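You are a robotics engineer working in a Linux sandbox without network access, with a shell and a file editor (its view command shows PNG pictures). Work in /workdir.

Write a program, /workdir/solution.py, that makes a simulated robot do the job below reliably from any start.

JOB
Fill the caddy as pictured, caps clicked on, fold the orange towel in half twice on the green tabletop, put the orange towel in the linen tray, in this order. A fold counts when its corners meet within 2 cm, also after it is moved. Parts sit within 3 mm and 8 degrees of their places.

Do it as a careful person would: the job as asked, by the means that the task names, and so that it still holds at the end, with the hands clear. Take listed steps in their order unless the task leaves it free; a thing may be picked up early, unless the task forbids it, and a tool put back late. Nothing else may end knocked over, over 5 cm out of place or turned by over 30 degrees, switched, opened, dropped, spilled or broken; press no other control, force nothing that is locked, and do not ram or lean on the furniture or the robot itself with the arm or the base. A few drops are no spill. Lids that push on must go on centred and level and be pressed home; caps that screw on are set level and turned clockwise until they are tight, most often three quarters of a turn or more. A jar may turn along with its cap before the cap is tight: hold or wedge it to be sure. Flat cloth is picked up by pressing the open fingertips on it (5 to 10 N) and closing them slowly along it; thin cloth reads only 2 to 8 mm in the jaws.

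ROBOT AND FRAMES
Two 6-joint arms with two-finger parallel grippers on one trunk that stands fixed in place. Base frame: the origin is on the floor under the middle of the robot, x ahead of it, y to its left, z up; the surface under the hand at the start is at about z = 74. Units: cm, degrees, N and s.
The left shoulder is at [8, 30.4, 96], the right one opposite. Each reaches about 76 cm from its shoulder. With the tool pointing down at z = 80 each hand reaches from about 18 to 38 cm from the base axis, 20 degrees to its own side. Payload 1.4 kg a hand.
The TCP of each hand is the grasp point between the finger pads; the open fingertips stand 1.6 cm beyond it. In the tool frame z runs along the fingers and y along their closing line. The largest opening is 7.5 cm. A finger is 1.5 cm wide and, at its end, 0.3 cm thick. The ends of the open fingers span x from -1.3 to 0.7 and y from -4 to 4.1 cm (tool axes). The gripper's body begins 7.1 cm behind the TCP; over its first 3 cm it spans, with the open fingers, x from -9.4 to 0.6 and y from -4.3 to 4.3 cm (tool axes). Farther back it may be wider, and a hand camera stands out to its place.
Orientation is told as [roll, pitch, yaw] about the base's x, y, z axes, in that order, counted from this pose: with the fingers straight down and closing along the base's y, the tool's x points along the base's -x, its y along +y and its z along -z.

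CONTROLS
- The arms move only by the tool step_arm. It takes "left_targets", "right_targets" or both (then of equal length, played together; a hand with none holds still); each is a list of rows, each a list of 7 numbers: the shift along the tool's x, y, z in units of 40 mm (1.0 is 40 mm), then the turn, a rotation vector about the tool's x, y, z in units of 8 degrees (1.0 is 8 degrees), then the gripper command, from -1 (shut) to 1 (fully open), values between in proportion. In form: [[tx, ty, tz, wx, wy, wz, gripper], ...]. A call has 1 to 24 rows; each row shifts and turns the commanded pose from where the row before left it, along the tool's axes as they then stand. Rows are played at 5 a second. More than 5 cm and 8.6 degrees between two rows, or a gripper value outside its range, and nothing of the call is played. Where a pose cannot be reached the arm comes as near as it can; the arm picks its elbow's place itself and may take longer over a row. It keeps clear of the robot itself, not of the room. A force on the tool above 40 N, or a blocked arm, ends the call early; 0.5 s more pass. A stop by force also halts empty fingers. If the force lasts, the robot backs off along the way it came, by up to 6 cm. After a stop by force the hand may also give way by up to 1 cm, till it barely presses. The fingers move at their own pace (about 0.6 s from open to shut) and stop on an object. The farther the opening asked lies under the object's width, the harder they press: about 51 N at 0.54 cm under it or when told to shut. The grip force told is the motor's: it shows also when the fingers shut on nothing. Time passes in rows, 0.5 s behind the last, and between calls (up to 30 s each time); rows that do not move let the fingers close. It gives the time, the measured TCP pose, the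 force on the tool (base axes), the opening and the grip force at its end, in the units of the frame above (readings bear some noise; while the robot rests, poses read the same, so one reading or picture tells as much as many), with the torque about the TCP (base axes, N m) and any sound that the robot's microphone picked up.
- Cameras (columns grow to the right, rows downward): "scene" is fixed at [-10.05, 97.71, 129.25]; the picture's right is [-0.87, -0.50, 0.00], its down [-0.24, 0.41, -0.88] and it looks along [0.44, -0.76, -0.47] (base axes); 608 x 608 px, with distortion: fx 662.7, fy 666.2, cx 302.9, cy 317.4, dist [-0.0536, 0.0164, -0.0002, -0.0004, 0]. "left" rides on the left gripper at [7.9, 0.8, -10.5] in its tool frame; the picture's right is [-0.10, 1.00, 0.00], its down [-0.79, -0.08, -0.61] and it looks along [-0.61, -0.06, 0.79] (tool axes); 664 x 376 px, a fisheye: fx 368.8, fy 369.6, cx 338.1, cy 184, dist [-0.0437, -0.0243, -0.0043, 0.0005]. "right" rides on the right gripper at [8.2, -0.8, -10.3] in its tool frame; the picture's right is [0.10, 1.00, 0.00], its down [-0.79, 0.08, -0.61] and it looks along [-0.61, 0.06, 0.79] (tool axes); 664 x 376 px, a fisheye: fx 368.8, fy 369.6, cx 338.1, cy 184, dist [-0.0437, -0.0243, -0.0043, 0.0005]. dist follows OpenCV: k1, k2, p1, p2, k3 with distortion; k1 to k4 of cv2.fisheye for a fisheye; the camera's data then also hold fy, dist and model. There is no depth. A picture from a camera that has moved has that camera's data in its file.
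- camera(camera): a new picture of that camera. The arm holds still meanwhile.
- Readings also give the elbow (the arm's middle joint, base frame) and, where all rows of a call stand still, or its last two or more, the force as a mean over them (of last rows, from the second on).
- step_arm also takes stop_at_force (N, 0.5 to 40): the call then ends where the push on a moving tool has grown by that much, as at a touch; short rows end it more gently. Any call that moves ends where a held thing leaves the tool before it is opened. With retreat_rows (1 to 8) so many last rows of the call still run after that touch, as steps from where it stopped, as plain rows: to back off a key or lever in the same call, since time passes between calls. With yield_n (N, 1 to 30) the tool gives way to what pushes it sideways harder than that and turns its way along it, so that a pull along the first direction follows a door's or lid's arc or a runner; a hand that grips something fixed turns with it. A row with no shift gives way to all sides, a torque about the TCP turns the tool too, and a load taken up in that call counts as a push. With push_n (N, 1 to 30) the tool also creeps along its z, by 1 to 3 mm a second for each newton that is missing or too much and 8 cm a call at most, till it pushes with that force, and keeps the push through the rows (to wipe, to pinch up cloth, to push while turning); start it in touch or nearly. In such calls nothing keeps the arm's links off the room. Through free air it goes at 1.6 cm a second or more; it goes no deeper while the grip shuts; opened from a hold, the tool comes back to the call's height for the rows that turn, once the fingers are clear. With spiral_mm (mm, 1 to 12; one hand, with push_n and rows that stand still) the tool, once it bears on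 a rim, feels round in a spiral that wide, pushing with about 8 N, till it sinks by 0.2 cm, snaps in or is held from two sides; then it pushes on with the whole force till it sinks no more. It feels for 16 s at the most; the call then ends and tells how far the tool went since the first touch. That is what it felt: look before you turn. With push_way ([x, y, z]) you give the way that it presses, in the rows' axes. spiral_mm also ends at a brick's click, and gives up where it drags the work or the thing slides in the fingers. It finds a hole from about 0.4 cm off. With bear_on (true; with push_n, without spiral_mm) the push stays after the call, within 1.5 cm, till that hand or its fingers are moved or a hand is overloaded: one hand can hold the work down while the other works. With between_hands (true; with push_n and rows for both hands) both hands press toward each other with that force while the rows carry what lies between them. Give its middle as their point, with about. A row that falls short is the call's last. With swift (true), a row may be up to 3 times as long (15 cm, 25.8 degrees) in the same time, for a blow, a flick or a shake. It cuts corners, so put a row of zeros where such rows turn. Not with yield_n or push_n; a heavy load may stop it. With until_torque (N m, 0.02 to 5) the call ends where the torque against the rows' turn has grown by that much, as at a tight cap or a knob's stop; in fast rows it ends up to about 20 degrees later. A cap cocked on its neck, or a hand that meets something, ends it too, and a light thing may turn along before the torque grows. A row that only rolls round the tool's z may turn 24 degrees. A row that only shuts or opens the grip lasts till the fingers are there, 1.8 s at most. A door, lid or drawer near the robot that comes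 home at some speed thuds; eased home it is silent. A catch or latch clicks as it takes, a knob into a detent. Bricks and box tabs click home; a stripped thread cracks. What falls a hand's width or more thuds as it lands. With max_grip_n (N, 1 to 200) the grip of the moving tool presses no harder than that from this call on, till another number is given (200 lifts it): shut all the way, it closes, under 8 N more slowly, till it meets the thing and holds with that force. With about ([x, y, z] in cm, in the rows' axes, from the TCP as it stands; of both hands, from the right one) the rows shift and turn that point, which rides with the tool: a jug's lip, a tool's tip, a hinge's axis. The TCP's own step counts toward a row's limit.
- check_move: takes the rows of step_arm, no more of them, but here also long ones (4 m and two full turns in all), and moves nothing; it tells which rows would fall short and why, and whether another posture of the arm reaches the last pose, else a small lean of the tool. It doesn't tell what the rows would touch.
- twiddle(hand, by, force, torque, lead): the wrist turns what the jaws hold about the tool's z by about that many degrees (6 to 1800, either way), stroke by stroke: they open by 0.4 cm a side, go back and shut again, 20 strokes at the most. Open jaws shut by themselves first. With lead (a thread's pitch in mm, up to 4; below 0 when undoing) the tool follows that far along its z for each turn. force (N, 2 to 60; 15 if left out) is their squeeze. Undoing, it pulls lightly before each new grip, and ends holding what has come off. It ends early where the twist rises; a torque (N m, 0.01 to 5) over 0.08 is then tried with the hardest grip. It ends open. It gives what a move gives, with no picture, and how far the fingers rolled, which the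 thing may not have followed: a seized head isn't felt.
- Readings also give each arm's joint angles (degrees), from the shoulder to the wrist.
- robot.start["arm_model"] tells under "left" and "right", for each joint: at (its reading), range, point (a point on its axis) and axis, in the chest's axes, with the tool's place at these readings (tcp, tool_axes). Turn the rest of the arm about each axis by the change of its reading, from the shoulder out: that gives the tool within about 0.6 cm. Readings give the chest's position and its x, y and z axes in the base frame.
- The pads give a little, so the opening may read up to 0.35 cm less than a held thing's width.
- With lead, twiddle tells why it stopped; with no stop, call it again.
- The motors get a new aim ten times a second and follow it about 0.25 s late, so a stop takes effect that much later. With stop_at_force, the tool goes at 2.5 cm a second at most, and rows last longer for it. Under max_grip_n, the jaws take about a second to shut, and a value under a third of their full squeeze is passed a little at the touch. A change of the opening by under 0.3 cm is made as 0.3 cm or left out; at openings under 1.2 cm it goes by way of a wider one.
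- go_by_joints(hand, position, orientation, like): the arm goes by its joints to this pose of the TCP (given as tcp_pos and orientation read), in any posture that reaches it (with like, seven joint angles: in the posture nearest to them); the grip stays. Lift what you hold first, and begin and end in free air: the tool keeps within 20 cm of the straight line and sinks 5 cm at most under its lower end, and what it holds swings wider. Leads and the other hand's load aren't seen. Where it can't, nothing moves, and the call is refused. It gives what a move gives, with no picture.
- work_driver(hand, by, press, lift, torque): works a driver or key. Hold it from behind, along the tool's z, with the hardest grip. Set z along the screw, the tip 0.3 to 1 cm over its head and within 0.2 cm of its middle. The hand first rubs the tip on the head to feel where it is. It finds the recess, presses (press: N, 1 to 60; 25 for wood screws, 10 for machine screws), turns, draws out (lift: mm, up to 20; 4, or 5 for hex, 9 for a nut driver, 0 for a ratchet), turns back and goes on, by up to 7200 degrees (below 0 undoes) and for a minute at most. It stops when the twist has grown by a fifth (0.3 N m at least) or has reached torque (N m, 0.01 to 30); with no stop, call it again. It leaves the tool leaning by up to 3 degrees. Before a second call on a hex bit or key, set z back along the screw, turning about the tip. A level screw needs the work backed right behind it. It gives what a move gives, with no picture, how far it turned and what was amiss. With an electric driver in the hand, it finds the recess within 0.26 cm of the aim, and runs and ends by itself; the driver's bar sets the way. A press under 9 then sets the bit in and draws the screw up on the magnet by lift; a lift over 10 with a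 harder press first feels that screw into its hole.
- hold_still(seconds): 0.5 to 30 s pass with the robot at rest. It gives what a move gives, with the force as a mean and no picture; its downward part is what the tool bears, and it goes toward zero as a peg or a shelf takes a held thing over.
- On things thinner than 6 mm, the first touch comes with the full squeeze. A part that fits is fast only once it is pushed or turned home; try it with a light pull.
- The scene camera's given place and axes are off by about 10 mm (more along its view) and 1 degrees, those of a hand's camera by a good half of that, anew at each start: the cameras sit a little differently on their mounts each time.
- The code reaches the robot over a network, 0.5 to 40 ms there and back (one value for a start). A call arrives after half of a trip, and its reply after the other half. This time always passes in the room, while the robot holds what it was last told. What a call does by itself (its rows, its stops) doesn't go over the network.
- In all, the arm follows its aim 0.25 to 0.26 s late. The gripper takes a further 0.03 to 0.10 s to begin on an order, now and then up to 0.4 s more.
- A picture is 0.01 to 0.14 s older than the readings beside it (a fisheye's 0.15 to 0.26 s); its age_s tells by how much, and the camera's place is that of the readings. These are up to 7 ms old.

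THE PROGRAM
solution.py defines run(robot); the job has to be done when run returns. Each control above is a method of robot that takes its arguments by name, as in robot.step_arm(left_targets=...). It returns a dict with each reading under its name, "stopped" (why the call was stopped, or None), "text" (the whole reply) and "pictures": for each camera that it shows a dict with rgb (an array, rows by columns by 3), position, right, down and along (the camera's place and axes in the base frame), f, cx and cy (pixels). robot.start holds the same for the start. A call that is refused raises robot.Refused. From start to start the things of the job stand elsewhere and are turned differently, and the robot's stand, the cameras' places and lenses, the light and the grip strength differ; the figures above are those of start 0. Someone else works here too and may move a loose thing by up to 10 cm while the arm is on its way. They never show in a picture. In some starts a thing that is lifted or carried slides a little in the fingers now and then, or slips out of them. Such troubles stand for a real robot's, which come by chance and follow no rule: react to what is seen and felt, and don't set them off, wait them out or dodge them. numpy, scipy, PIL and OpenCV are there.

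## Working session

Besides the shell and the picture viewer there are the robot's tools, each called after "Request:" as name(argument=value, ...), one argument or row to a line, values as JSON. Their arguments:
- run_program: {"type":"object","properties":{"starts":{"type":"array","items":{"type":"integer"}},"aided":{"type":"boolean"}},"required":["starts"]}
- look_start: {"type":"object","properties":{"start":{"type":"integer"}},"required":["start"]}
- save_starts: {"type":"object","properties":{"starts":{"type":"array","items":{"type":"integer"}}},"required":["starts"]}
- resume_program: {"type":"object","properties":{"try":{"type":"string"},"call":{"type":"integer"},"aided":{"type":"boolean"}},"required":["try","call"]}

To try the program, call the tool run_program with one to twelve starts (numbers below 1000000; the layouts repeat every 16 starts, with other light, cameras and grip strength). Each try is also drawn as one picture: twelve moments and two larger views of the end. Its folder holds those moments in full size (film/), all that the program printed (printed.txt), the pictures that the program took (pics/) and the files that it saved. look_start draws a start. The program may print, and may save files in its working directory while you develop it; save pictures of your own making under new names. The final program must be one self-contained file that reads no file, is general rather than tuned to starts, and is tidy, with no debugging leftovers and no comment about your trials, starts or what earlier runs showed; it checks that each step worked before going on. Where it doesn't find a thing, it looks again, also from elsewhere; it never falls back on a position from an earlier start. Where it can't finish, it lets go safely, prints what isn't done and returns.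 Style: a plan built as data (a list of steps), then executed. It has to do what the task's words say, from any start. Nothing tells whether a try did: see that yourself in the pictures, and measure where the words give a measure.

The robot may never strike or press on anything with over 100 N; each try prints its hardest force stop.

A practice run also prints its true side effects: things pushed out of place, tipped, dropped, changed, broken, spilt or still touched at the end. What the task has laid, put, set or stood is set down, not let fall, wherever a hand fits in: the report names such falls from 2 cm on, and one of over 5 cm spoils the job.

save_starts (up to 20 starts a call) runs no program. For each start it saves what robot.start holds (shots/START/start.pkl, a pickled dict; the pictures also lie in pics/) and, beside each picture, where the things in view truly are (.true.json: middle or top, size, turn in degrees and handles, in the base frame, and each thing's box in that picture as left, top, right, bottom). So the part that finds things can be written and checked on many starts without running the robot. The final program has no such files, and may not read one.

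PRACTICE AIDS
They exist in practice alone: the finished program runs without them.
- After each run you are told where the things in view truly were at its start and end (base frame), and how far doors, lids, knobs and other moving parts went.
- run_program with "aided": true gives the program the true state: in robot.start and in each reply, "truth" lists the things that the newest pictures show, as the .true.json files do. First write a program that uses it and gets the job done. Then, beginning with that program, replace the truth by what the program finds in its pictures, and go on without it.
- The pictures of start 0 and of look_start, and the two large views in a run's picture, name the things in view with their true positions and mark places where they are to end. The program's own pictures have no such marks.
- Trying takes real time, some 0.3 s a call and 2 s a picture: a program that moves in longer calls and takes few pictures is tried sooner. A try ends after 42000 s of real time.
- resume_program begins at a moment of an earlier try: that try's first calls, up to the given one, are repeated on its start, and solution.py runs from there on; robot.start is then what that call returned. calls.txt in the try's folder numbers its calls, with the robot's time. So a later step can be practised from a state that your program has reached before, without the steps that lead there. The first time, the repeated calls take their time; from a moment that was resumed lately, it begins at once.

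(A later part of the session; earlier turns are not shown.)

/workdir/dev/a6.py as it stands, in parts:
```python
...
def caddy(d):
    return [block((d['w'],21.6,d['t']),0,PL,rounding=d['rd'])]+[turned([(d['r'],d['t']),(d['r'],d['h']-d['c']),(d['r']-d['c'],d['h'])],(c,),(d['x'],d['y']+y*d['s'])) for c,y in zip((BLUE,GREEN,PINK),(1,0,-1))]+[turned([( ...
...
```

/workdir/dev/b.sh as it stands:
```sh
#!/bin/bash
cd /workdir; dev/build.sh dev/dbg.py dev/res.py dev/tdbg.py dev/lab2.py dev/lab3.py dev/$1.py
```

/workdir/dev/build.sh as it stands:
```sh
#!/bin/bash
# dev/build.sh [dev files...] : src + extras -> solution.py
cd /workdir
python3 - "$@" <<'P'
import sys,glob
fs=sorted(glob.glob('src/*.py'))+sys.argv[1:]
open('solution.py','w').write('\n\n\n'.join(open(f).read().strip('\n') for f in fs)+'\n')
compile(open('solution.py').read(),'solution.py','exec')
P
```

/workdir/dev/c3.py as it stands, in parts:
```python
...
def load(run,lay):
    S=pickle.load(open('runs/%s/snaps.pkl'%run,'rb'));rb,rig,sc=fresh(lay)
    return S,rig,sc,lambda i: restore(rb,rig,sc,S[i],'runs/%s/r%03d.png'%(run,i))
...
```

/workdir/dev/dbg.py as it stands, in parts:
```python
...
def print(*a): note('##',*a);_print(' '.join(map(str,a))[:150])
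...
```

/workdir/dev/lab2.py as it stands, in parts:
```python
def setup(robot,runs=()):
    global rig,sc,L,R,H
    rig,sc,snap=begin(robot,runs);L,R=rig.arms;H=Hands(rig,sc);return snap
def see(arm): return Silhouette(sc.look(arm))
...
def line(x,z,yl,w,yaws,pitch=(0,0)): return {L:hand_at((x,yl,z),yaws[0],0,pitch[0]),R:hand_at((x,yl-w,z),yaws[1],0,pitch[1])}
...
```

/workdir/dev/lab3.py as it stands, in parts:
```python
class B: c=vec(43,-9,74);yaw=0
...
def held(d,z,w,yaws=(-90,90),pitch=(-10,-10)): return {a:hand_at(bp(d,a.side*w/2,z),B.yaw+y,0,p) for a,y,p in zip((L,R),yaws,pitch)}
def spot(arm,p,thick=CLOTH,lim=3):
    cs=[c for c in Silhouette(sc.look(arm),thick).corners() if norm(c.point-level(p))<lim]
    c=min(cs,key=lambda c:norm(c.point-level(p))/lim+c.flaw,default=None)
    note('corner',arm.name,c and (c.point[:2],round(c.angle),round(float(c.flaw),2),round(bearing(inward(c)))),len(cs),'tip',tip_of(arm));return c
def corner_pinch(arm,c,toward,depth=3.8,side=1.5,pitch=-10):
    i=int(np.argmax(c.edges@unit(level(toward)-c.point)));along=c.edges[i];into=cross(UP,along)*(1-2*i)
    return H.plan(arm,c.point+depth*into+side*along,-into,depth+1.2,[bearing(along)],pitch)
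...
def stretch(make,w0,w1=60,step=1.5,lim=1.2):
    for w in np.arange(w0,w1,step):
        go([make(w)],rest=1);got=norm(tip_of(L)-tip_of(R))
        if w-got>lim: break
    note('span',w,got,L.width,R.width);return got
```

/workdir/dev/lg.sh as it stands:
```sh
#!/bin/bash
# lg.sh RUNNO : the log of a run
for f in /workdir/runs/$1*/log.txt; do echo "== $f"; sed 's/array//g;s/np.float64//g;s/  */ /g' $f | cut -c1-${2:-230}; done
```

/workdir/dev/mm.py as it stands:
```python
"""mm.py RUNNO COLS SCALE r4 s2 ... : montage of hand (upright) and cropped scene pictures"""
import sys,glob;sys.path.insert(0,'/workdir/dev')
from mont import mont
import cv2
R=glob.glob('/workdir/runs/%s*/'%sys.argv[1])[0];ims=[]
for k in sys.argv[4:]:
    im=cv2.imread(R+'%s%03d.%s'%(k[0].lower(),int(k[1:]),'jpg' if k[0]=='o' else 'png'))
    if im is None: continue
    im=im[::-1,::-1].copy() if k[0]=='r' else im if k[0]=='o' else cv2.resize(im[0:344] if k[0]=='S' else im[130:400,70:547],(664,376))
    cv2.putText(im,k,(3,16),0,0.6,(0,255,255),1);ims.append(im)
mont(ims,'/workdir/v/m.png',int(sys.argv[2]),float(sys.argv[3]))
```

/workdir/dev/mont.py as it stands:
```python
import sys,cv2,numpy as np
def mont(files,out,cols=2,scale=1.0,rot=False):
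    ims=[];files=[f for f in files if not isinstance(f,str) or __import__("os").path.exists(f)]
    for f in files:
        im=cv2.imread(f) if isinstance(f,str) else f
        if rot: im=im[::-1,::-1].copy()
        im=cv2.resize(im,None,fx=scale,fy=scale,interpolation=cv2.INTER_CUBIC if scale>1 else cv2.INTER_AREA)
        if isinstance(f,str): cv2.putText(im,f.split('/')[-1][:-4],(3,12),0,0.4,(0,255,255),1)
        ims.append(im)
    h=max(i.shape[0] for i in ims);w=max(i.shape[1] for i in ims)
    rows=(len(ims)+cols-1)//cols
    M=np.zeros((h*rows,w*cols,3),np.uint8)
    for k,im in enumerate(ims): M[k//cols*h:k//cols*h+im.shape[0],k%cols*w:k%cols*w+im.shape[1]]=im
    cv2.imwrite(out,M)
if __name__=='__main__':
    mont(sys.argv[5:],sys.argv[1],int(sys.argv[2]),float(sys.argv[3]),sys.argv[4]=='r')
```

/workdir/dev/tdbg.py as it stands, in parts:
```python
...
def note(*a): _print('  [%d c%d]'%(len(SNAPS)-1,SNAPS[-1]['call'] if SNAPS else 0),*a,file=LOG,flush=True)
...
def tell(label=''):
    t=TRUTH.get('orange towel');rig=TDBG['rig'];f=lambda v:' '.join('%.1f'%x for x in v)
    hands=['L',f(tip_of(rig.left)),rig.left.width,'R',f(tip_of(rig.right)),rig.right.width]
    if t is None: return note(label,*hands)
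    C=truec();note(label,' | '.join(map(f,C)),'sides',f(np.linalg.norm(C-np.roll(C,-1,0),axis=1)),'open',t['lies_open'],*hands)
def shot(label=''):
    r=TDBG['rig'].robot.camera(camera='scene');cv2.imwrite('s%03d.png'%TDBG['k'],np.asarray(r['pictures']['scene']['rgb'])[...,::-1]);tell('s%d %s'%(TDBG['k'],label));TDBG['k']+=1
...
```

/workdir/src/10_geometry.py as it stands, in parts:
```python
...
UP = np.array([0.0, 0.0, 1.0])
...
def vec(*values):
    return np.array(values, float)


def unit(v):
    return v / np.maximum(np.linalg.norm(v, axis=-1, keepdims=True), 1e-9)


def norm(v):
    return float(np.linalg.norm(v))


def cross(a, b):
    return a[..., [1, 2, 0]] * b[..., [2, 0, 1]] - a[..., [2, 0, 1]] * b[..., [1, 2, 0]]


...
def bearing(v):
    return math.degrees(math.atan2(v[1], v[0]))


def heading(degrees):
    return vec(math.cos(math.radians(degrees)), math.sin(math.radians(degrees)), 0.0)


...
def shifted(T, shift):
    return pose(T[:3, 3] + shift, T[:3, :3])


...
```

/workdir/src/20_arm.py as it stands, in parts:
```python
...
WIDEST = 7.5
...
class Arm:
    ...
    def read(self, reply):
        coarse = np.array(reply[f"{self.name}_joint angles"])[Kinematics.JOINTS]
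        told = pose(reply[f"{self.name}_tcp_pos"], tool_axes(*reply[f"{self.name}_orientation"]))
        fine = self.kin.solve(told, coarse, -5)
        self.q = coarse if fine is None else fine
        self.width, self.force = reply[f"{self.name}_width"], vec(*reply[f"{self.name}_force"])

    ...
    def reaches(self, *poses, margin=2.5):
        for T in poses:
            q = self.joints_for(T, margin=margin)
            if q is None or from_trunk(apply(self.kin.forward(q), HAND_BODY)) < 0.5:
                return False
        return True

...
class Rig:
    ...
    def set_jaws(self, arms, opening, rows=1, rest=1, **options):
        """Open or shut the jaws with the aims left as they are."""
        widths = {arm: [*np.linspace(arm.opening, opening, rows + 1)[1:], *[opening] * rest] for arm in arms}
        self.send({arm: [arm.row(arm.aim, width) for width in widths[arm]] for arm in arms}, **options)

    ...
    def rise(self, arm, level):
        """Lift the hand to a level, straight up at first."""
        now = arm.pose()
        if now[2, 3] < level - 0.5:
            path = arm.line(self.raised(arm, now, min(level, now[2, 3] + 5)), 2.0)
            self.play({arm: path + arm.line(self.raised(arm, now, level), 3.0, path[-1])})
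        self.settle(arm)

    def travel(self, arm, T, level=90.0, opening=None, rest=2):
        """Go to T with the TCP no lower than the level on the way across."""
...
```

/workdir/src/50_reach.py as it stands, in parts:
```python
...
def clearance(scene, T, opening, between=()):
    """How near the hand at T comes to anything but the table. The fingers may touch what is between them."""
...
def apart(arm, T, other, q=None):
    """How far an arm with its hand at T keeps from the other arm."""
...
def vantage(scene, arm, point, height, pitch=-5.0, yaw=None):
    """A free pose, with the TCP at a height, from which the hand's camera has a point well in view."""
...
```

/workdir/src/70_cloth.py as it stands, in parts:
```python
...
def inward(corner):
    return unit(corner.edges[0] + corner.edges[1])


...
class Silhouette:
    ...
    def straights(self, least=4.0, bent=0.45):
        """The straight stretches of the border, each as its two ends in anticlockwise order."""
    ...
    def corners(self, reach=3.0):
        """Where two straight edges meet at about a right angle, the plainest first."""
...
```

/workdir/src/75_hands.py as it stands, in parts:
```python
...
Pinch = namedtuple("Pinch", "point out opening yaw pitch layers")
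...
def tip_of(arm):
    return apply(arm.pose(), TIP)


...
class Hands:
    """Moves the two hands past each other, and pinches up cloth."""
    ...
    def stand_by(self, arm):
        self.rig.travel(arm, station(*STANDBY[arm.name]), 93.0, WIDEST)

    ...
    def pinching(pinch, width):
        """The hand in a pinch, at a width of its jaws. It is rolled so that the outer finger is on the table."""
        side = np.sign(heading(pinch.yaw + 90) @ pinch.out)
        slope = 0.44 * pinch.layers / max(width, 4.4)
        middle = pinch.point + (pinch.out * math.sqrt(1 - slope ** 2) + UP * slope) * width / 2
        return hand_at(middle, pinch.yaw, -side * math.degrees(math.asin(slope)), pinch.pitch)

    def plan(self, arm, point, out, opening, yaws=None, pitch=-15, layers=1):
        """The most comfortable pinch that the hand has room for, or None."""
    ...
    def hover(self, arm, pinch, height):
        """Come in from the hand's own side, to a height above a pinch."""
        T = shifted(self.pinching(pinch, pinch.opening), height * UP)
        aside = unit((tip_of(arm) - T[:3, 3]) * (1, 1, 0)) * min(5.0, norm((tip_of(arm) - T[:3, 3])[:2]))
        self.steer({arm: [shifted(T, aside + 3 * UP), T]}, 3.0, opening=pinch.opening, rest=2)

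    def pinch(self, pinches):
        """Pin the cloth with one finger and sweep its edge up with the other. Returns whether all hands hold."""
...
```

View /workdir/v/m.png

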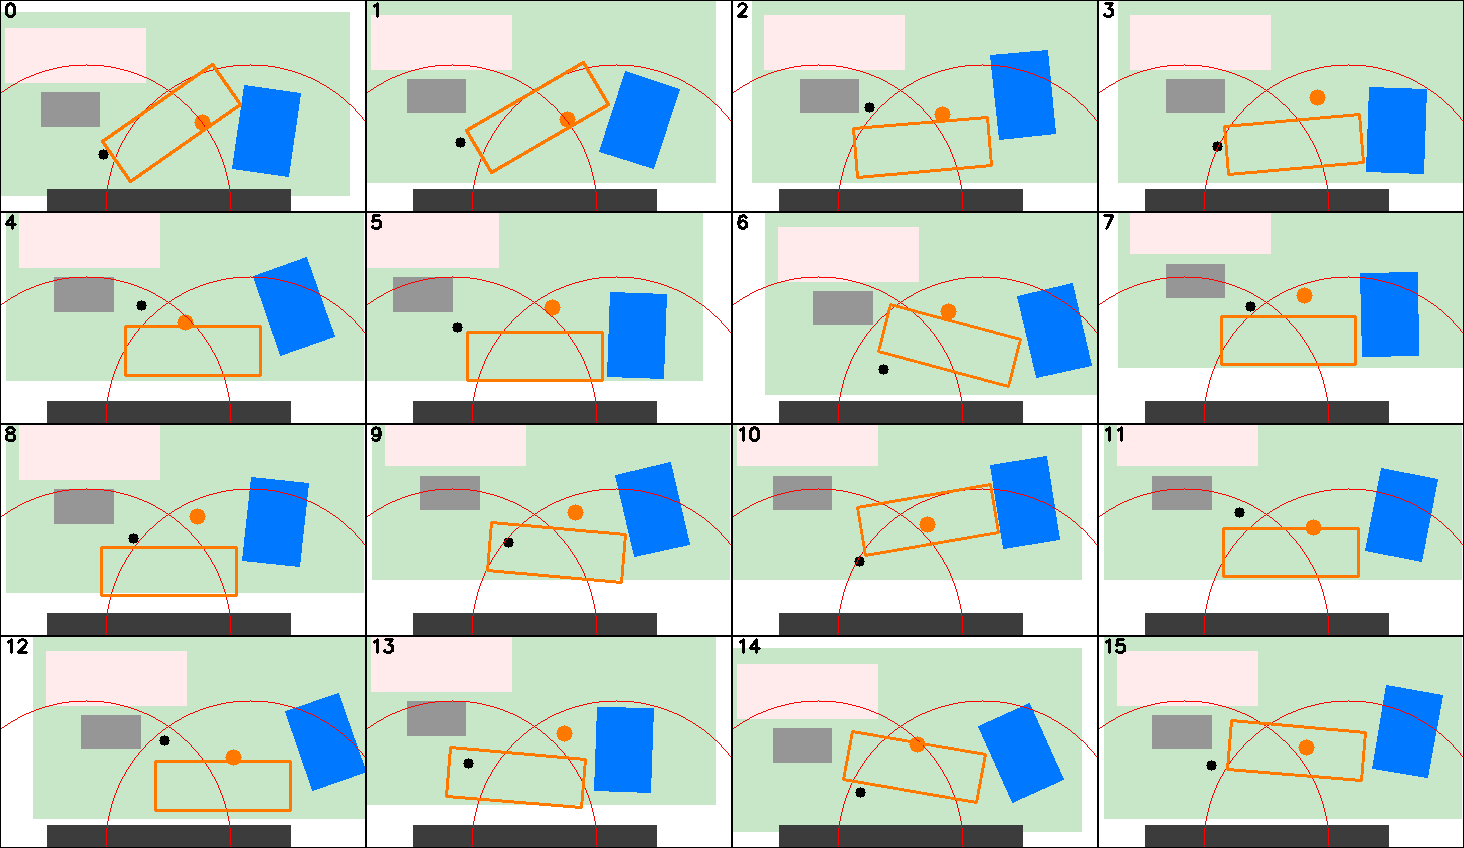

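```bash
cd /workdir && cat dev/c3.py; dev/lg.sh 055 200; cat > /tmp/a.py <<'EOF'
__name__='x'
exec(open('/workdir/dev/c3.py').read())
S,rig,sc,go=load('055_start36',4)
go(len(S)-1);L,R=rig.arms;H=Hands(rig,sc)
print(sc.caddy.spot,sc.things['coin holder'].spot,sc.tray.spot,tip_of(L))
c=vec(50.65,3.14,74)
for yaw in (-12,):
  along=-heading(yaw);into=heading(yaw-90)
  for pitch in (-15,-20,-25,-30,-35,-45):
    p=Pinch(c+3.8*into+1.5*along,-into,5,yaw,pitch,1);w=H.pinching(p,5);s=H.pinching(p,0)
    print(pitch,R.reaches(w,s,shifted(w,4*UP)),clearance(sc,w,5),[apart(R,T,L) for T in (w,s,shifted(w,4*UP))])
EOF
python3 /tmp/a.py
```

```text
exec(open('/workdir/dev/rp.py').read())
def load(run,lay):
    S=pickle.load(open('runs/%s/snaps.pkl'%run,'rb'));rb,rig,sc=fresh(lay)
    return S,rig,sc,lambda i: restore(rb,rig,sc,S[i],'runs/%s/r%03d.png'%(run,i))
if __name__=='__main__':
  S,rig,sc,go=load('015_start25',9)
  for i in range(41,50):
    a=go(i);print(i,a.q,a.aim,a.pose()[:3,3],a.kin.forward(a.aim)[:3,3],a.adrift)
  print(a.kin.limits)
  for i in range(28,35):
    a=go(i);print(i,a.errors,sc.caddy.spot)
  S,rig,sc,go=load('015_start32',0)
  for i in list(range(57,69))+list(range(74,82)):
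    a=go(i);n='soap' if i<70 else 'brush';t=sc.things[n];tr={x['name']:x for x in S[i]['truth']}
    C=inverse(sc.caddy.pose());x=tr.get(NAMES[n]);c=tr.get(NAMES['caddy'])
    print(i,'est',(C@t.pose())[:3,3],Rotation.from_matrix((C@t.pose())[:3,:3]).as_euler('xyz',True),'tool',tool_angles((C@a.pose())[:3,:3]),'true',x and c and (np.array(x['centre'])-c['centre'],x['yaw'],x.get('tilt'),c['yaw']))
== /workdir/runs/055_start36/log.txt
 [-1 c0] resumed 051_start36 7 0.014142135623725625
 [0 c297] corner left (([42.19, -2.72]), 90, 0.24, -25) 1 tip [33.85 -5.66 87.97]
 [1 c299] corner left (([42.18, -2.57]), 88, 0.24, -26) 1 tip [43.91 -3.07 76.66]
 [1 c299] pinched [('left', ([44.79, -5.7 ]), 18, -15, 0.41)] [0.41]
 [2 c304] took 43.1 -5.2 75.3 | 60.5 -42.2 80.5 | 45.6 -36.6 75.4 | 54.1 5.5 74.8 sides 41.2 16.7 43.0 15.4 open 0.47 L 44.5 -5.2 75.5 0.41 R 57.2 -42.4 81.3 0.43
 [2 c304] span 46 44.10616743371619 0.41 0.43
 [2 c304] s0 lay2 25.8 2.4 81.2 | 29.5 -40.3 78.8 | 26.6 -28.8 74.3 | 49.8 4.0 74.3 sides 42.9 12.7 40.2 25.0 open 0.5 L 27.3 2.3 81.1 0.41 R 26.9 -40.1 80.7 0.43
 [3 c317] corner right (([50.65, 3.14]), 92, 0.31, -147) 1 tip [45.87 -2.09 88.34]
 [3 c317] ## TROUBLE 'NoneType' object has no attribute 'opening'
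 [3 c317] hover:1820 < take1:2027 < body:2036 < run:1983
[55.5  31.04 -0.38] [51.12  9.86 12.07] [ 50.45 -46.94  19.05] [27.33  6.79 79.15]
-15 False 2.793678834900129 [-inf, np.float64(2.454642852647589), -inf]
-20 True 2.790938113595691 [np.float64(2.3972503510928735), np.float64(3.209933682363721), np.float64(0.6451699816956039)]
-25 True 2.7926754003161602 [np.float64(2.0726747382391846), np.float64(3.050017750889891), np.float64(0.5176592278556392)]
-30 True 2.7988691680699116 [np.float64(0.7590190263061753), np.float64(1.7183922774836056), np.float64(0.8403247127949136)]
-35 True 2.788408152187256 [np.float64(-0.5631765312553156), np.float64(0.31013207966157097), np.float64(-0.02904603602314193)]
-45 True 0.039930803022468764 [np.float64(-3.201159079995035), np.float64(-1.593668744273197), np.float64(-2.48278441900528)]
```

```bash
cd /workdir && cat > dev/e34.py <<'EOF'
def lines(arm):
    S=see(arm);note('straights',[s[:,:2].round(1).tolist() for s in S.straights()],'corners',[(c.point[:2].round(1).tolist(),round(c.angle),round(float(c.flaw),2),round(bearing(inward(c)))) for c in S.corners() if c.flaw<0.9]);return S
def body(robot):
    setup(robot,['051_start36'])
    c=spot(L,(42,-3));i=int(np.argmax(c.edges@vec(0,-1,0)));along=c.edges[i];into=cross(UP,along)
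    rig.set_jaws([R],WIDEST,rest=2);rig.rise(R,90);H.stand_by(L)
    rig.travel(R,vantage(sc,R,c.point+25*along,90,0,60),90);S=lines(R);shot()
    E=[s for s in S.straights() if unit(s[1]-s[0])@along>0.9 and abs((s[0]-c.point)@into)<5];s=max(E,key=lambda s:norm(s[1]-s[0]))
    u=unit(s[1]-s[0]);n=cross(UP,u)
    for back in range(2,25):
        q=H.plan(R,s[1]-back*u+3.8*n,-n,5,[bearing(-u)],-10)
        if q: break
    p=H.plan(L,c.point+3.8*into+1.5*along,-into,5,[bearing(along)],-10);w=norm(p.point-q.point);note(p,q,w)
    H.hover(R,q,2.5);H.hover(L,p,2.5);H.pinch({L:p,R:q});see(L);see(R);tell()
    B.c=vec(36,12-w/2,74);h=26.5
    go([held(12,15,w),held(5,40,w),held(-8,40,w)],rest=8);shot('hang');see(L)
EOF
dev/b.sh e34
```

```text
(no output)
```

Request:
resume_program(
  try="051_start36",
  call=297,
  aided=true,
)

```text
start 36: the program ran to its end; ended at 528 s after 19 calls; force stops 0; side effects: kit towel is still touched; picture: runs/058_start36/film.png
truly, at the start (base frame, cm): shampoo bottle middle [27.8, 17.7, 79.1], turned 49.0 degrees; shower gel bottle middle [33.2, 44.6, 79.1], turned -77.0 degrees; conditioner bottle middle [30.1, 26.5, 79.1], turned -146.0 degrees; tooth mug middle [29.7, 38.2, 77.5], turned -1.0 degrees; guest soap middle [31.7, 8.3, 75.1], turned 63.0 degrees; small nail brush middle [45.9, 48.0, 75.2], turned 119.0 degrees; shower coin middle [50.6, 10.3, 75.8], turned -77.0 degrees; blue bottle cap middle [47.5, 15.9, 75.0], turned -74.0 degrees; green bottle cap middle [40.4, 38.8, 75.0], turned 72.0 degrees; pink bottle cap middle [36.2, 20.1, 75.0], turned 7.0 degrees; orange towel middle [44.5, -6.0, 76.1], its own corners [[42.2, -0.8, 74.2], [54.1, -11.9, 74.3], [48.3, -18.4, 74.7], [35.1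, 3.6, 74.3]], 25% lying open; green tabletop top [57.0, -6.0, 74.0], turned 90.0 degrees; kit basket top [50.6, -46.2, 74.4], turned -71.0 degrees; token holder middle [50.8, 10.3, 74.7], turned -77.0 degrees; shower caddy middle [55.0, 31.5, 75.7], turned -90.0 degrees
truly, at the end (base frame, cm): shampoo bottle middle [58.1, 38.7, 79.9], turned 83.0 degrees; shower gel bottle middle [58.2, 32.5, 79.9], turned -97.0 degrees; conditioner bottle middle [58.2, 26.3, 79.9], turned -146.0 degrees; tooth mug middle [51.9, 39.2, 78.3], turned -10.0 degrees; guest soap middle [51.8, 33.2, 75.9], turned 91.0 degrees; small nail brush middle [51.8, 26.5, 76.1], turned 91.0 degrees; shower coin middle [58.4, 21.8, 76.1], turned -89.0 degrees; blue bottle cap middle [58.1, 38.7, 84.9], turned -54.0 degrees; green bottle cap middle [58.2, 32.5, 84.9], turned 62.0 degrees; pink bottle cap middle [58.2, 26.3, 84.9], turned 18.0 degrees; orange towel middle [27.6, -2.6, 103.7], its own corners [[27.4, 13.3, 114.0], [24.4, -5.6, 87.5], [23.4, -4.7, 102.1], [34.8, 9.5, 90.8]], 18% lying open; green tabletop top [57.0, -6.0, 74.0], turned 90.0 degrees; kit basket top [50.6, -46.2, 74.4], turned -71.0 degrees
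```

```bash
cd /workdir && dev/lg.sh 058 420; python3 dev/mm.py 058 3 0.7 r0 r1 s0 r2 r3 s1 r4
```

```text
== /workdir/runs/058_start36/log.txt
 [-1 c0] resumed 051_start36 7 0.014142135623725625
 [0 c297] corner left (([42.18, -2.71]), 89, 0.23, -25) 1 tip [33.85 -5.66 87.97]
 [1 c302] straights [[[65.4, -30.8], [63.2, -24.0]], [[63.6, -15.7], [64.0, -6.5]], [[62.7, -3.5], [62.6, 5.9]], [[60.0, 7.8], [56.6, 5.4]], [[54.1, 2.1], [50.6, 0.5]], [[46.0, -14.3], [49.2, -24.5]], [[49.1, -24.5], [46.8, -34.2]]] corners [([54.7, 5.3], 106, 0.82, -44)]
 [1 c302] s0 42.0 -2.3 74.3 | 57.5 -42.5 74.7 | 45.8 -36.5 75.4 | 54.6 5.8 74.7 sides 43.1 13.2 43.2 15.0 open 0.49 L 27.6 30.0 96.6 7.48 R 47.3 -29.4 88.2 7.51
 [1 c302] Pinch(point=([46.27, -2.8 , 74. ]), out=([-0.94, -0.35, 0. ]), opening=5, yaw=-69.61669543458423, pitch=-10, layers=1) Pinch(point=([ 52.28, -21.5 , 74. ]), out=([-0.95, -0.3 , 0. ]), opening=5, yaw=107.27767454567868, pitch=-10, layers=1) 19.644292120832098
 [1 c302] pinched [('left', ([46.27, -2.8 ]), -70, -10, 0.38), ('right', ([ 52.28, -21.5 ]), 107, -10, 0.46)] [0.38, 0.46]
 [3 c311] 45.7 -1.5 75.4 | 57.5 -42.3 74.7 | 45.0 -33.7 74.8 | 54.0 5.6 74.9 sides 42.5 15.2 40.3 10.9 open 0.45 L 46.2 -3.0 75.5 0.38 R 52.2 -21.5 76.0 0.46
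 [3 c311] s1 hang 27.4 13.3 114.0 | 24.1 -5.3 87.5 | 23.4 -4.7 102.1 | 34.6 9.4 90.7 sides 32.5 14.6 21.3 24.7 open 0.18 L 27.7 12.1 114.4 0.38 R 27.8 -7.3 114.0 0.46
```

View /workdir/v/m.png

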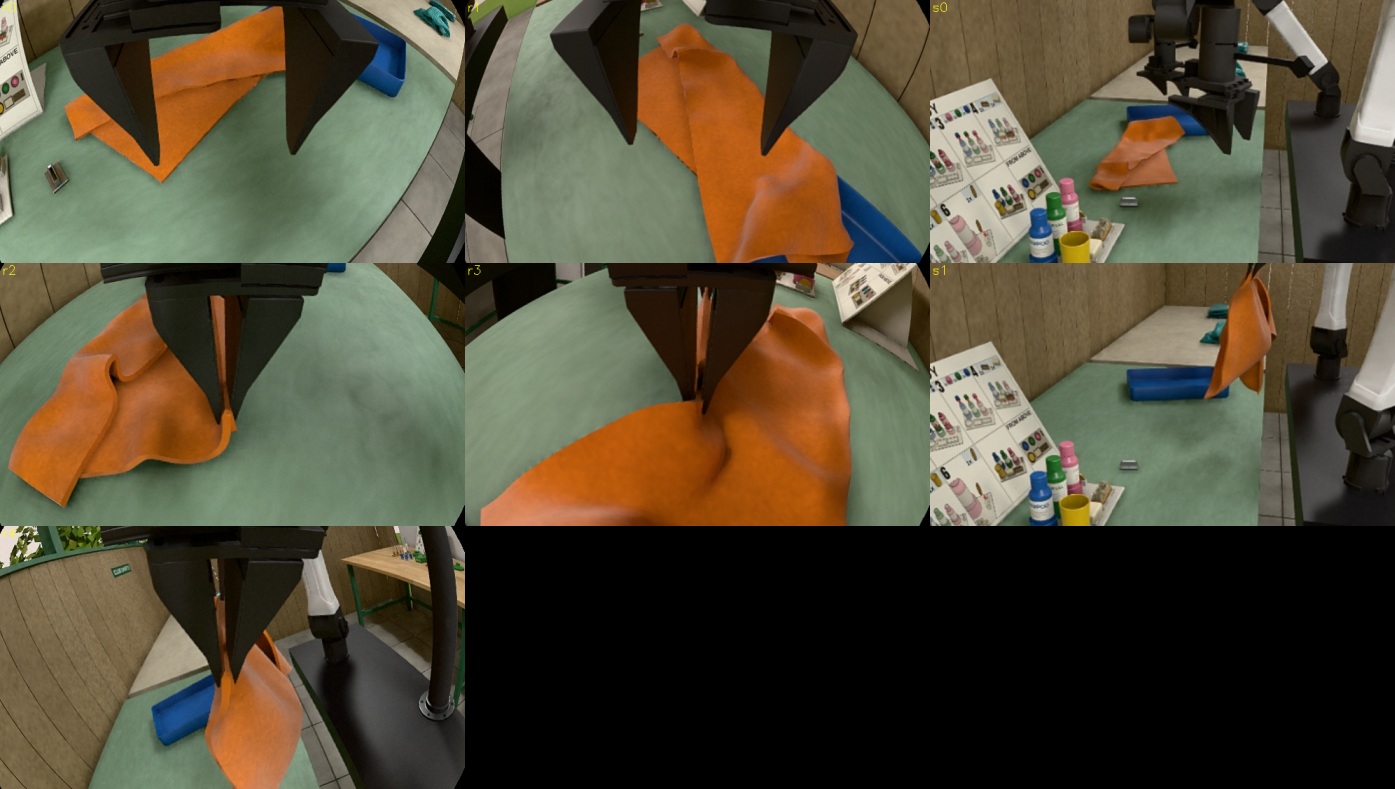

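```bash
cd /workdir
cat >> dev/lab3.py <<'EOF'
def lines(arm):
    S=see(arm);note('straights',[s[:,:2].round(1).tolist() for s in S.straights()],'corners',[(c.point[:2].round(1).tolist(),round(c.angle),round(float(c.flaw),2),round(bearing(inward(c)))) for c in S.corners() if c.flaw<0.9]);return S
EOF
cat > dev/e35.py <<'EOF'
def body(robot):
    setup(robot,['051_start36'])
    c=spot(L,(42,-3))
    rig.set_jaws([R],WIDEST,rest=2);rig.rise(R,90)
    e=vec(46.8,-34.2,74);u=unit(vec(49.1,-24.5,74)-e);n=cross(u,UP)
    for back in np.arange(-1,8,0.5):
        q=H.plan(R,e+back*u+3.8*n,-n,5,[bearing(u)],-10)
        if q: break
    p=corner_pinch(L,c,e);note(p,q)
    H.hover(R,q,2.5);H.hover(L,p,2.5);H.pinch({L:p,R:q});see(L);see(R);tell()
    yl=11;yaws=(-90,90);d=22;P=(-10,-10)
    go([line(46,90,0,32,yaws,P),line(42,108,3,34,yaws,P)])
    w=stretch(lambda w:line(38,108,yl,w,yaws,P),44,step=2)-1
    go([line(27,74+d+6,yl,w,yaws,P)],rest=8);shot('hang');see(L);see(R)
    go([line(27,74+d+2,yl,w,yaws,P),line(46,74+d-4,yl-2,w,yaws,P),line(55,74+d-12,yl-3,w,yaws,P),line(55,81,yl-5,w-4,yaws,P)],step=2,rest=1);shot('laid');lines(L);lines(R)
EOF
dev/b.sh e35
```

```text
(no output)
```

Request:
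resume_program(
  try="051_start36",
  call=297,
  aided=true,
)

```text
start 36: the program ran to its end; ended at 519 s after 13 calls; force stops 0; side effects: kit towel is still touched; picture: runs/059_start36/film.png
truly, at the start (base frame, cm): shampoo bottle middle [27.8, 17.7, 79.1], turned 49.0 degrees; shower gel bottle middle [33.2, 44.6, 79.1], turned -77.0 degrees; conditioner bottle middle [30.1, 26.5, 79.1], turned -146.0 degrees; tooth mug middle [29.7, 38.2, 77.5], turned -1.0 degrees; guest soap middle [31.7, 8.3, 75.1], turned 63.0 degrees; small nail brush middle [45.9, 48.0, 75.2], turned 119.0 degrees; shower coin middle [50.6, 10.3, 75.8], turned -77.0 degrees; blue bottle cap middle [47.5, 15.9, 75.0], turned -74.0 degrees; green bottle cap middle [40.4, 38.8, 75.0], turned 72.0 degrees; pink bottle cap middle [36.2, 20.1, 75.0], turned 7.0 degrees; orange towel middle [44.5, -6.0, 76.1], its own corners [[42.2, -0.8, 74.2], [54.1, -11.9, 74.3], [48.3, -18.4, 74.7], [35.1, 3.6, 74.3]], 25% lying open; green tabletop top [57.0, -6.0, 74.0], turned 90.0 degrees; kit basket top [50.6, -46.2, 74.4], turned -71.0 degrees; token holder middle [50.8, 10.3, 74.7], turned -77.0 degrees; shower caddy middle [55.0, 31.5, 75.7], turned -90.0 degrees
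truly, at the end (base frame, cm): shampoo bottle middle [58.1, 38.7, 79.9], turned 83.0 degrees; shower gel bottle middle [58.2, 32.5, 79.9], turned -97.0 degrees; conditioner bottle middle [58.2, 26.3, 79.9], turned -146.0 degrees; tooth mug middle [51.9, 39.2, 78.3], turned -10.0 degrees; guest soap middle [51.8, 33.2, 75.9], turned 91.0 degrees; small nail brush middle [51.8, 26.5, 76.1], turned 91.0 degrees; shower coin middle [58.4, 21.8, 76.1], turned -89.0 degrees; blue bottle cap middle [58.1, 38.7, 84.9], turned -54.0 degrees; green bottle cap middle [58.2, 32.5, 84.9], turned 62.0 degrees; pink bottle cap middle [58.2, 26.3, 84.9], turned 18.0 degrees; orange towel middle [42.9, -15.0, 96.1], its own corners [[42.5, 4.7, 102.3], [49.5, -29.8, 95.1], [40.3, -31.7, 94.7], [49.4, 3.9, 79.9]], 20% lying open; green tabletop top [57.0, -6.0, 74.0], turned 90.0 degrees; kit basket top [52.5, -33.9, 93.6], turned 5.0 degrees; linen tray middle [52.8, -34.2, 95.4], turned 5.0 degrees; token holder middle [50.7, 10.6, 74.7], turned -77.0 degrees; shower caddy middle [54.9, 31.5, 75.7], turned -90.0 degrees
TROUBLE the arm did not follow
```

```bash
cd /workdir && dev/lg.sh 059 420; python3 dev/mm.py 059 3 0.7 r1 r2 s0 r3 r4 s1 r5 r6
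```

```text
== /workdir/runs/059_start36/log.txt
 [-1 c0] resumed 051_start36 7 0.014142135623725625
 [0 c297] corner left (([42.19, -2.72]), 90, 0.24, -25) 1 tip [33.85 -5.66 87.97]
 [0 c297] Pinch(point=([46.27, -2.8 , 74. ]), out=([-0.94, -0.35, 0. ]), opening=5.0, yaw=-69.61668978254686, pitch=-10, layers=1) Pinch(point=([ 50.73, -34.1 , 74. ]), out=([-0.97, 0.23, -0. ]), opening=5, yaw=76.66075109663659, pitch=5, layers=1)
 [0 c297] ASTRAY [] [([-0.77, 2.78, 1.39, -1.1 , 0.4 , -0.43]), ([ 0.44, 5.65, 2.62, 2.39, -6.09, -1.66])]
 [0 c297] STOP left [-7. 3. 8.3] 0.43 [45.3 -3.08 74.24]
 [0 c297] STOP right [-4.1 -0.1 16.6] 1.33 [ 53.56 -36. 77.01]
 [0 c297] pinched [('left', ([46.27, -2.8 ]), -70, -10, 0.41), ('right', ([ 50.73, -34.1 ]), 77, 5, 1.28)] [0.41, 1.36]
 [2 c308] 45.6 -0.4 74.5 | 61.0 -36.1 76.2 | 51.2 -36.5 74.8 | 54.1 5.7 74.9 sides 38.9 9.9 42.3 10.5 open 0.4 L 46.3 -2.0 74.4 0.41 R 52.6 -35.1 76.6 1.28
 [2 c308] ASTRAY ['right hand out of reach, approached as far as the arm can: row 14 (row 14: joint 4 at its end (1 is at the shoulder); short by 2.6 cm and 2.0 degrees)'] [([ 0.8 , -4.89, -5.37, 3.19, 0.52, -0.03]), ([ 4.93, -15.55, -2.08, -2.67, 6.19, 6.34])]
 [2 c308] ## TROUBLE the arm did not follow
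 [2 c308] send:410 < play:427 < steer:1793 < go:1959 < body:2034 < run:1983[ WARN:0@0.020] global loadsave.cpp:275 findDecoder imread_('/workdir/runs/059_start36/s000.png'): can't open/read file: check file path/integrity
[ WARN:0@0.020] global loadsave.cpp:275 findDecoder imread_('/workdir/runs/059_start36/r003.png'): can't open/read file: check file path/integrity
[ WARN:0@0.020] global loadsave.cpp:275 findDecoder imread_('/workdir/runs/059_start36/r004.png'): can't open/read file: check file path/integrity
[ WARN:0@0.020] global loadsave.cpp:275 findDecoder imread_('/workdir/runs/059_start36/s001.png'): can't open/read file: check file path/integrity
[ WARN:0@0.020] global loadsave.cpp:275 findDecoder imread_('/workdir/runs/059_start36/r005.png'): can't open/read file: check file path/integrity
[ WARN:0@0.020] global loadsave.cpp:275 findDecoder imread_('/workdir/runs/059_start36/r006.png'): can't open/read file: check file path/integrity
```

View /workdir/v/m.png

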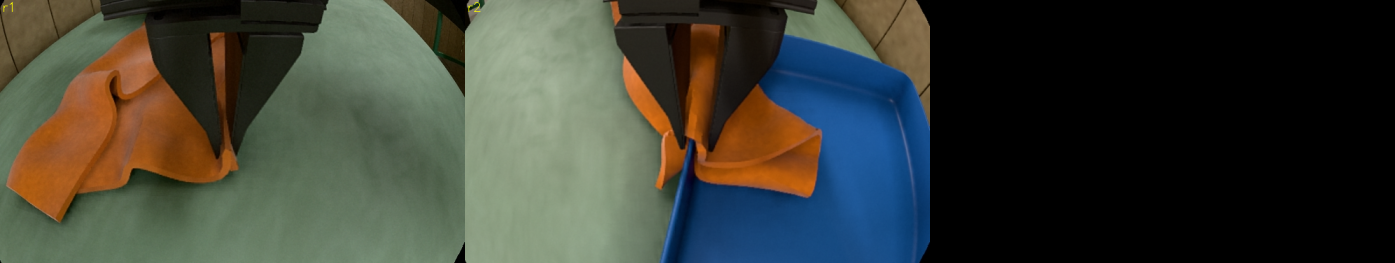

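```bash
cd /workdir; dev/lg.sh 040 200; dev/lg.sh 046 200 | head -5;dev/lg.sh 048 200 | head -6; python3 - <<'EOF'
import cv2,numpy as np
ims=[cv2.imread('/workdir/runs/%s.png'%n)[::-1,::-1] for n in('058_start36/r002','055_start36/r002','040_start5/r006','040_start5/r007','046_start5/r000','046_start5/r001')]
ims=[cv2.resize(i[110:290,230:430],None,fx=2.2,fy=2.2,interpolation=cv2.INTER_CUBIC) for i in ims]
cv2.imwrite('/workdir/v/m.png',np.vstack([np.hstack(ims[:3]),np.hstack(ims[3:])]))
EOF
```

```text
== /workdir/runs/040_start5/log.txt
 [-1 c0] resumed 037_start5 1 0.009999999999999787
 [0 c104] corner left [30.43 6.71] 93 0.21 -43 tip [39.21 5.76 83.09]
 [1 c105] corner right [ 30.9 -23.11] 85 0.31 48 tip [ 38.94 -20.05 82.85]
 [2 c107] corner left [30.61 6.73] 94 0.22 -43 tip [35.45 4.97 82.05]
 [3 c108] corner right [ 31.02 -23.11] 85 0.3 50 tip [ 35.77 -20.81 82.22]
 [3 c108] s0 overhang 26.6 7.3 75.0 | 29.3 8.1 74.3 | 31.1 -21.6 74.4 | 28.6 -21.4 74.9 sides 2.9 29.8 2.6 28.8 open 0.53 L 27.9 5.3 78.3 7.49 R 28.2 -21.8 78.4 7.49
 [4 c113] corner left [27.57 5.41] 104 0.36 -38 tip [27.86 5.31 78.28]
 [5 c114] corner right [ 28.01 -23.27] 94 0.36 38 tip [ 28.22 -21.8 78.4 ]
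 [5 c114] pinched left [31.39 3.97] -89 -15 0.38 0.38
 [6 c120] 29.9 6.5 80.1 | 29.0 8.2 74.4 | 31.0 -21.4 74.4 | 28.4 -20.9 74.8 sides 6.0 29.7 2.7 27.9 open 0.51 L 31.4 4.2 76.8 0.38 R 28.2 -21.8 78.4 7.49
 [6 c120] pinched right [ 31.79 -21.71] -89 -12 0.38 0.38
 [7 c126] 29.9 6.5 80.1 | 29.0 8.2 74.4 | 31.2 -21.3 74.7 | 32.5 -20.5 78.2 sides 6.0 29.6 3.8 27.2 open 0.48 L 31.4 4.2 76.8 0.38 R 32.2 -21.7 77.2 0.38
 [7 c126] s1 up 53.6 7.4 98.2 | 28.9 8.2 74.4 | 31.1 -21.3 74.7 | 54.9 -18.7 97.0 sides 34.3 29.6 32.7 26.2 open 0.55 L 54.3 5.5 96.0 0.38 R 54.7 -21.2 95.6 0.38
 [8 c130] corner left [29.96 6.8 ] 90 0.16 -42 tip [38.75 5.1 81.86]
 [9 c131] corner right [ 30.46 -22.98] 84 0.31 48 tip [ 38.84 -21.41 81.8 ]
 [9 c131] 37.2 7.6 85.1 | 28.9 8.2 74.4 | 31.1 -21.3 74.7 | 39.1 -19.9 82.9 sides 13.6 29.6 11.5 27.7 open 0.52 L 38.8 5.1 81.9 0.34 R 38.8 -21.4 81.8 0.38
 [10 c133] corner left [30.15 6.56] 89 0.2 -42 tip [34.75 5.14 77.22]
 [11 c134] corner right [ 30.56 -23.02] 83 0.29 50 tip [ 34.83 -21.37 76.74]
 [11 c134] 33.1 7.6 80.4 | 28.9 8.2 74.4 | 31.1 -21.3 74.7 | 35.1 -20.0 77.7 sides 7.3 29.6 5.2 27.8 open 0.51 L 34.7 5.1 77.2 0.34 R 34.8 -21.4 76.7 0.38
 [11 c134] s2 32.4 7.4 78.7 | 28.9 8.1 74.4 | 31.1 -21.3 74.7 | 34.8 -20.1 76.3 sides 5.6 29.5 4.2 27.7 open 0.51 L 34.0 5.0 75.5 0.34 R 34.6 -21.5 75.3 0.38
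 [11 c134] s3 folded 29.6 8.8 75.4 | 29.0 8.3 74.3 | 31.0 -21.3 74.5 | 31.6 -20.3 74.9 sides 1.3 29.7 1.2 29.2 open 0.51 L 30.5 5.7 78.2 7.49 R 31.8 -21.3 78.5 7.49
 [12 c140] corner left [30.18 6.67] 98 0.38 -39 tip [30.45 5.73 78.16]
 [13 c141] corner right [ 30.36 -22.61] 93 0.28 46 tip [ 31.75 -21.27 78.49]
== /workdir/runs/046_start5/log.txt
 [-1 c0] resumed 044_start5 1 0.028284271247458786
 [-1 c0] APART 0.6601166605192706
 [-1 c0] pinched [('left', ([33.9 , 0.14]), -86, -25, 0.61), ('right', ([ 35.02, -17.67]), -86, -8, 0.8)] [0.68, 1.1]
 [1 c159] 55.6 6.7 75.2 | 54.8 7.2 74.3 | 32.5 3.4 76.1 | 32.0 2.7 79.3 sides 1.3 22.7 3.3 24.3 open 0.42 L 33.8 0.1 76.1 0.61 R 35.2 -17.8 76.0 0.8
== /workdir/runs/048_start5/log.txt
 [-1 c0] resumed 046_start5 8 0.017320508075690456
 [-1 c0] APART 1.9995687201879713
 [-1 c0] Pinch(point=([ 42.75, -16.43, 74. ]), out=([ 0.1 , -0.99, -0. ]), opening=7.5, yaw=6, pitch=-5, layers=3.4)
 [0 c183] pinched [('right', ([ 42.75, -16.43]), 6, -5, 0.99)] [0.99]
 [1 c188] 34.1 1.8 74.3 | 32.3 2.1 74.3 | 32.6 1.4 75.0 | 34.2 1.4 76.2 sides 1.8 1.0 2.0 1.9 open 0.24 L 27.0 29.9 96.8 7.49 R 42.7 -16.6 76.0 0.99
```

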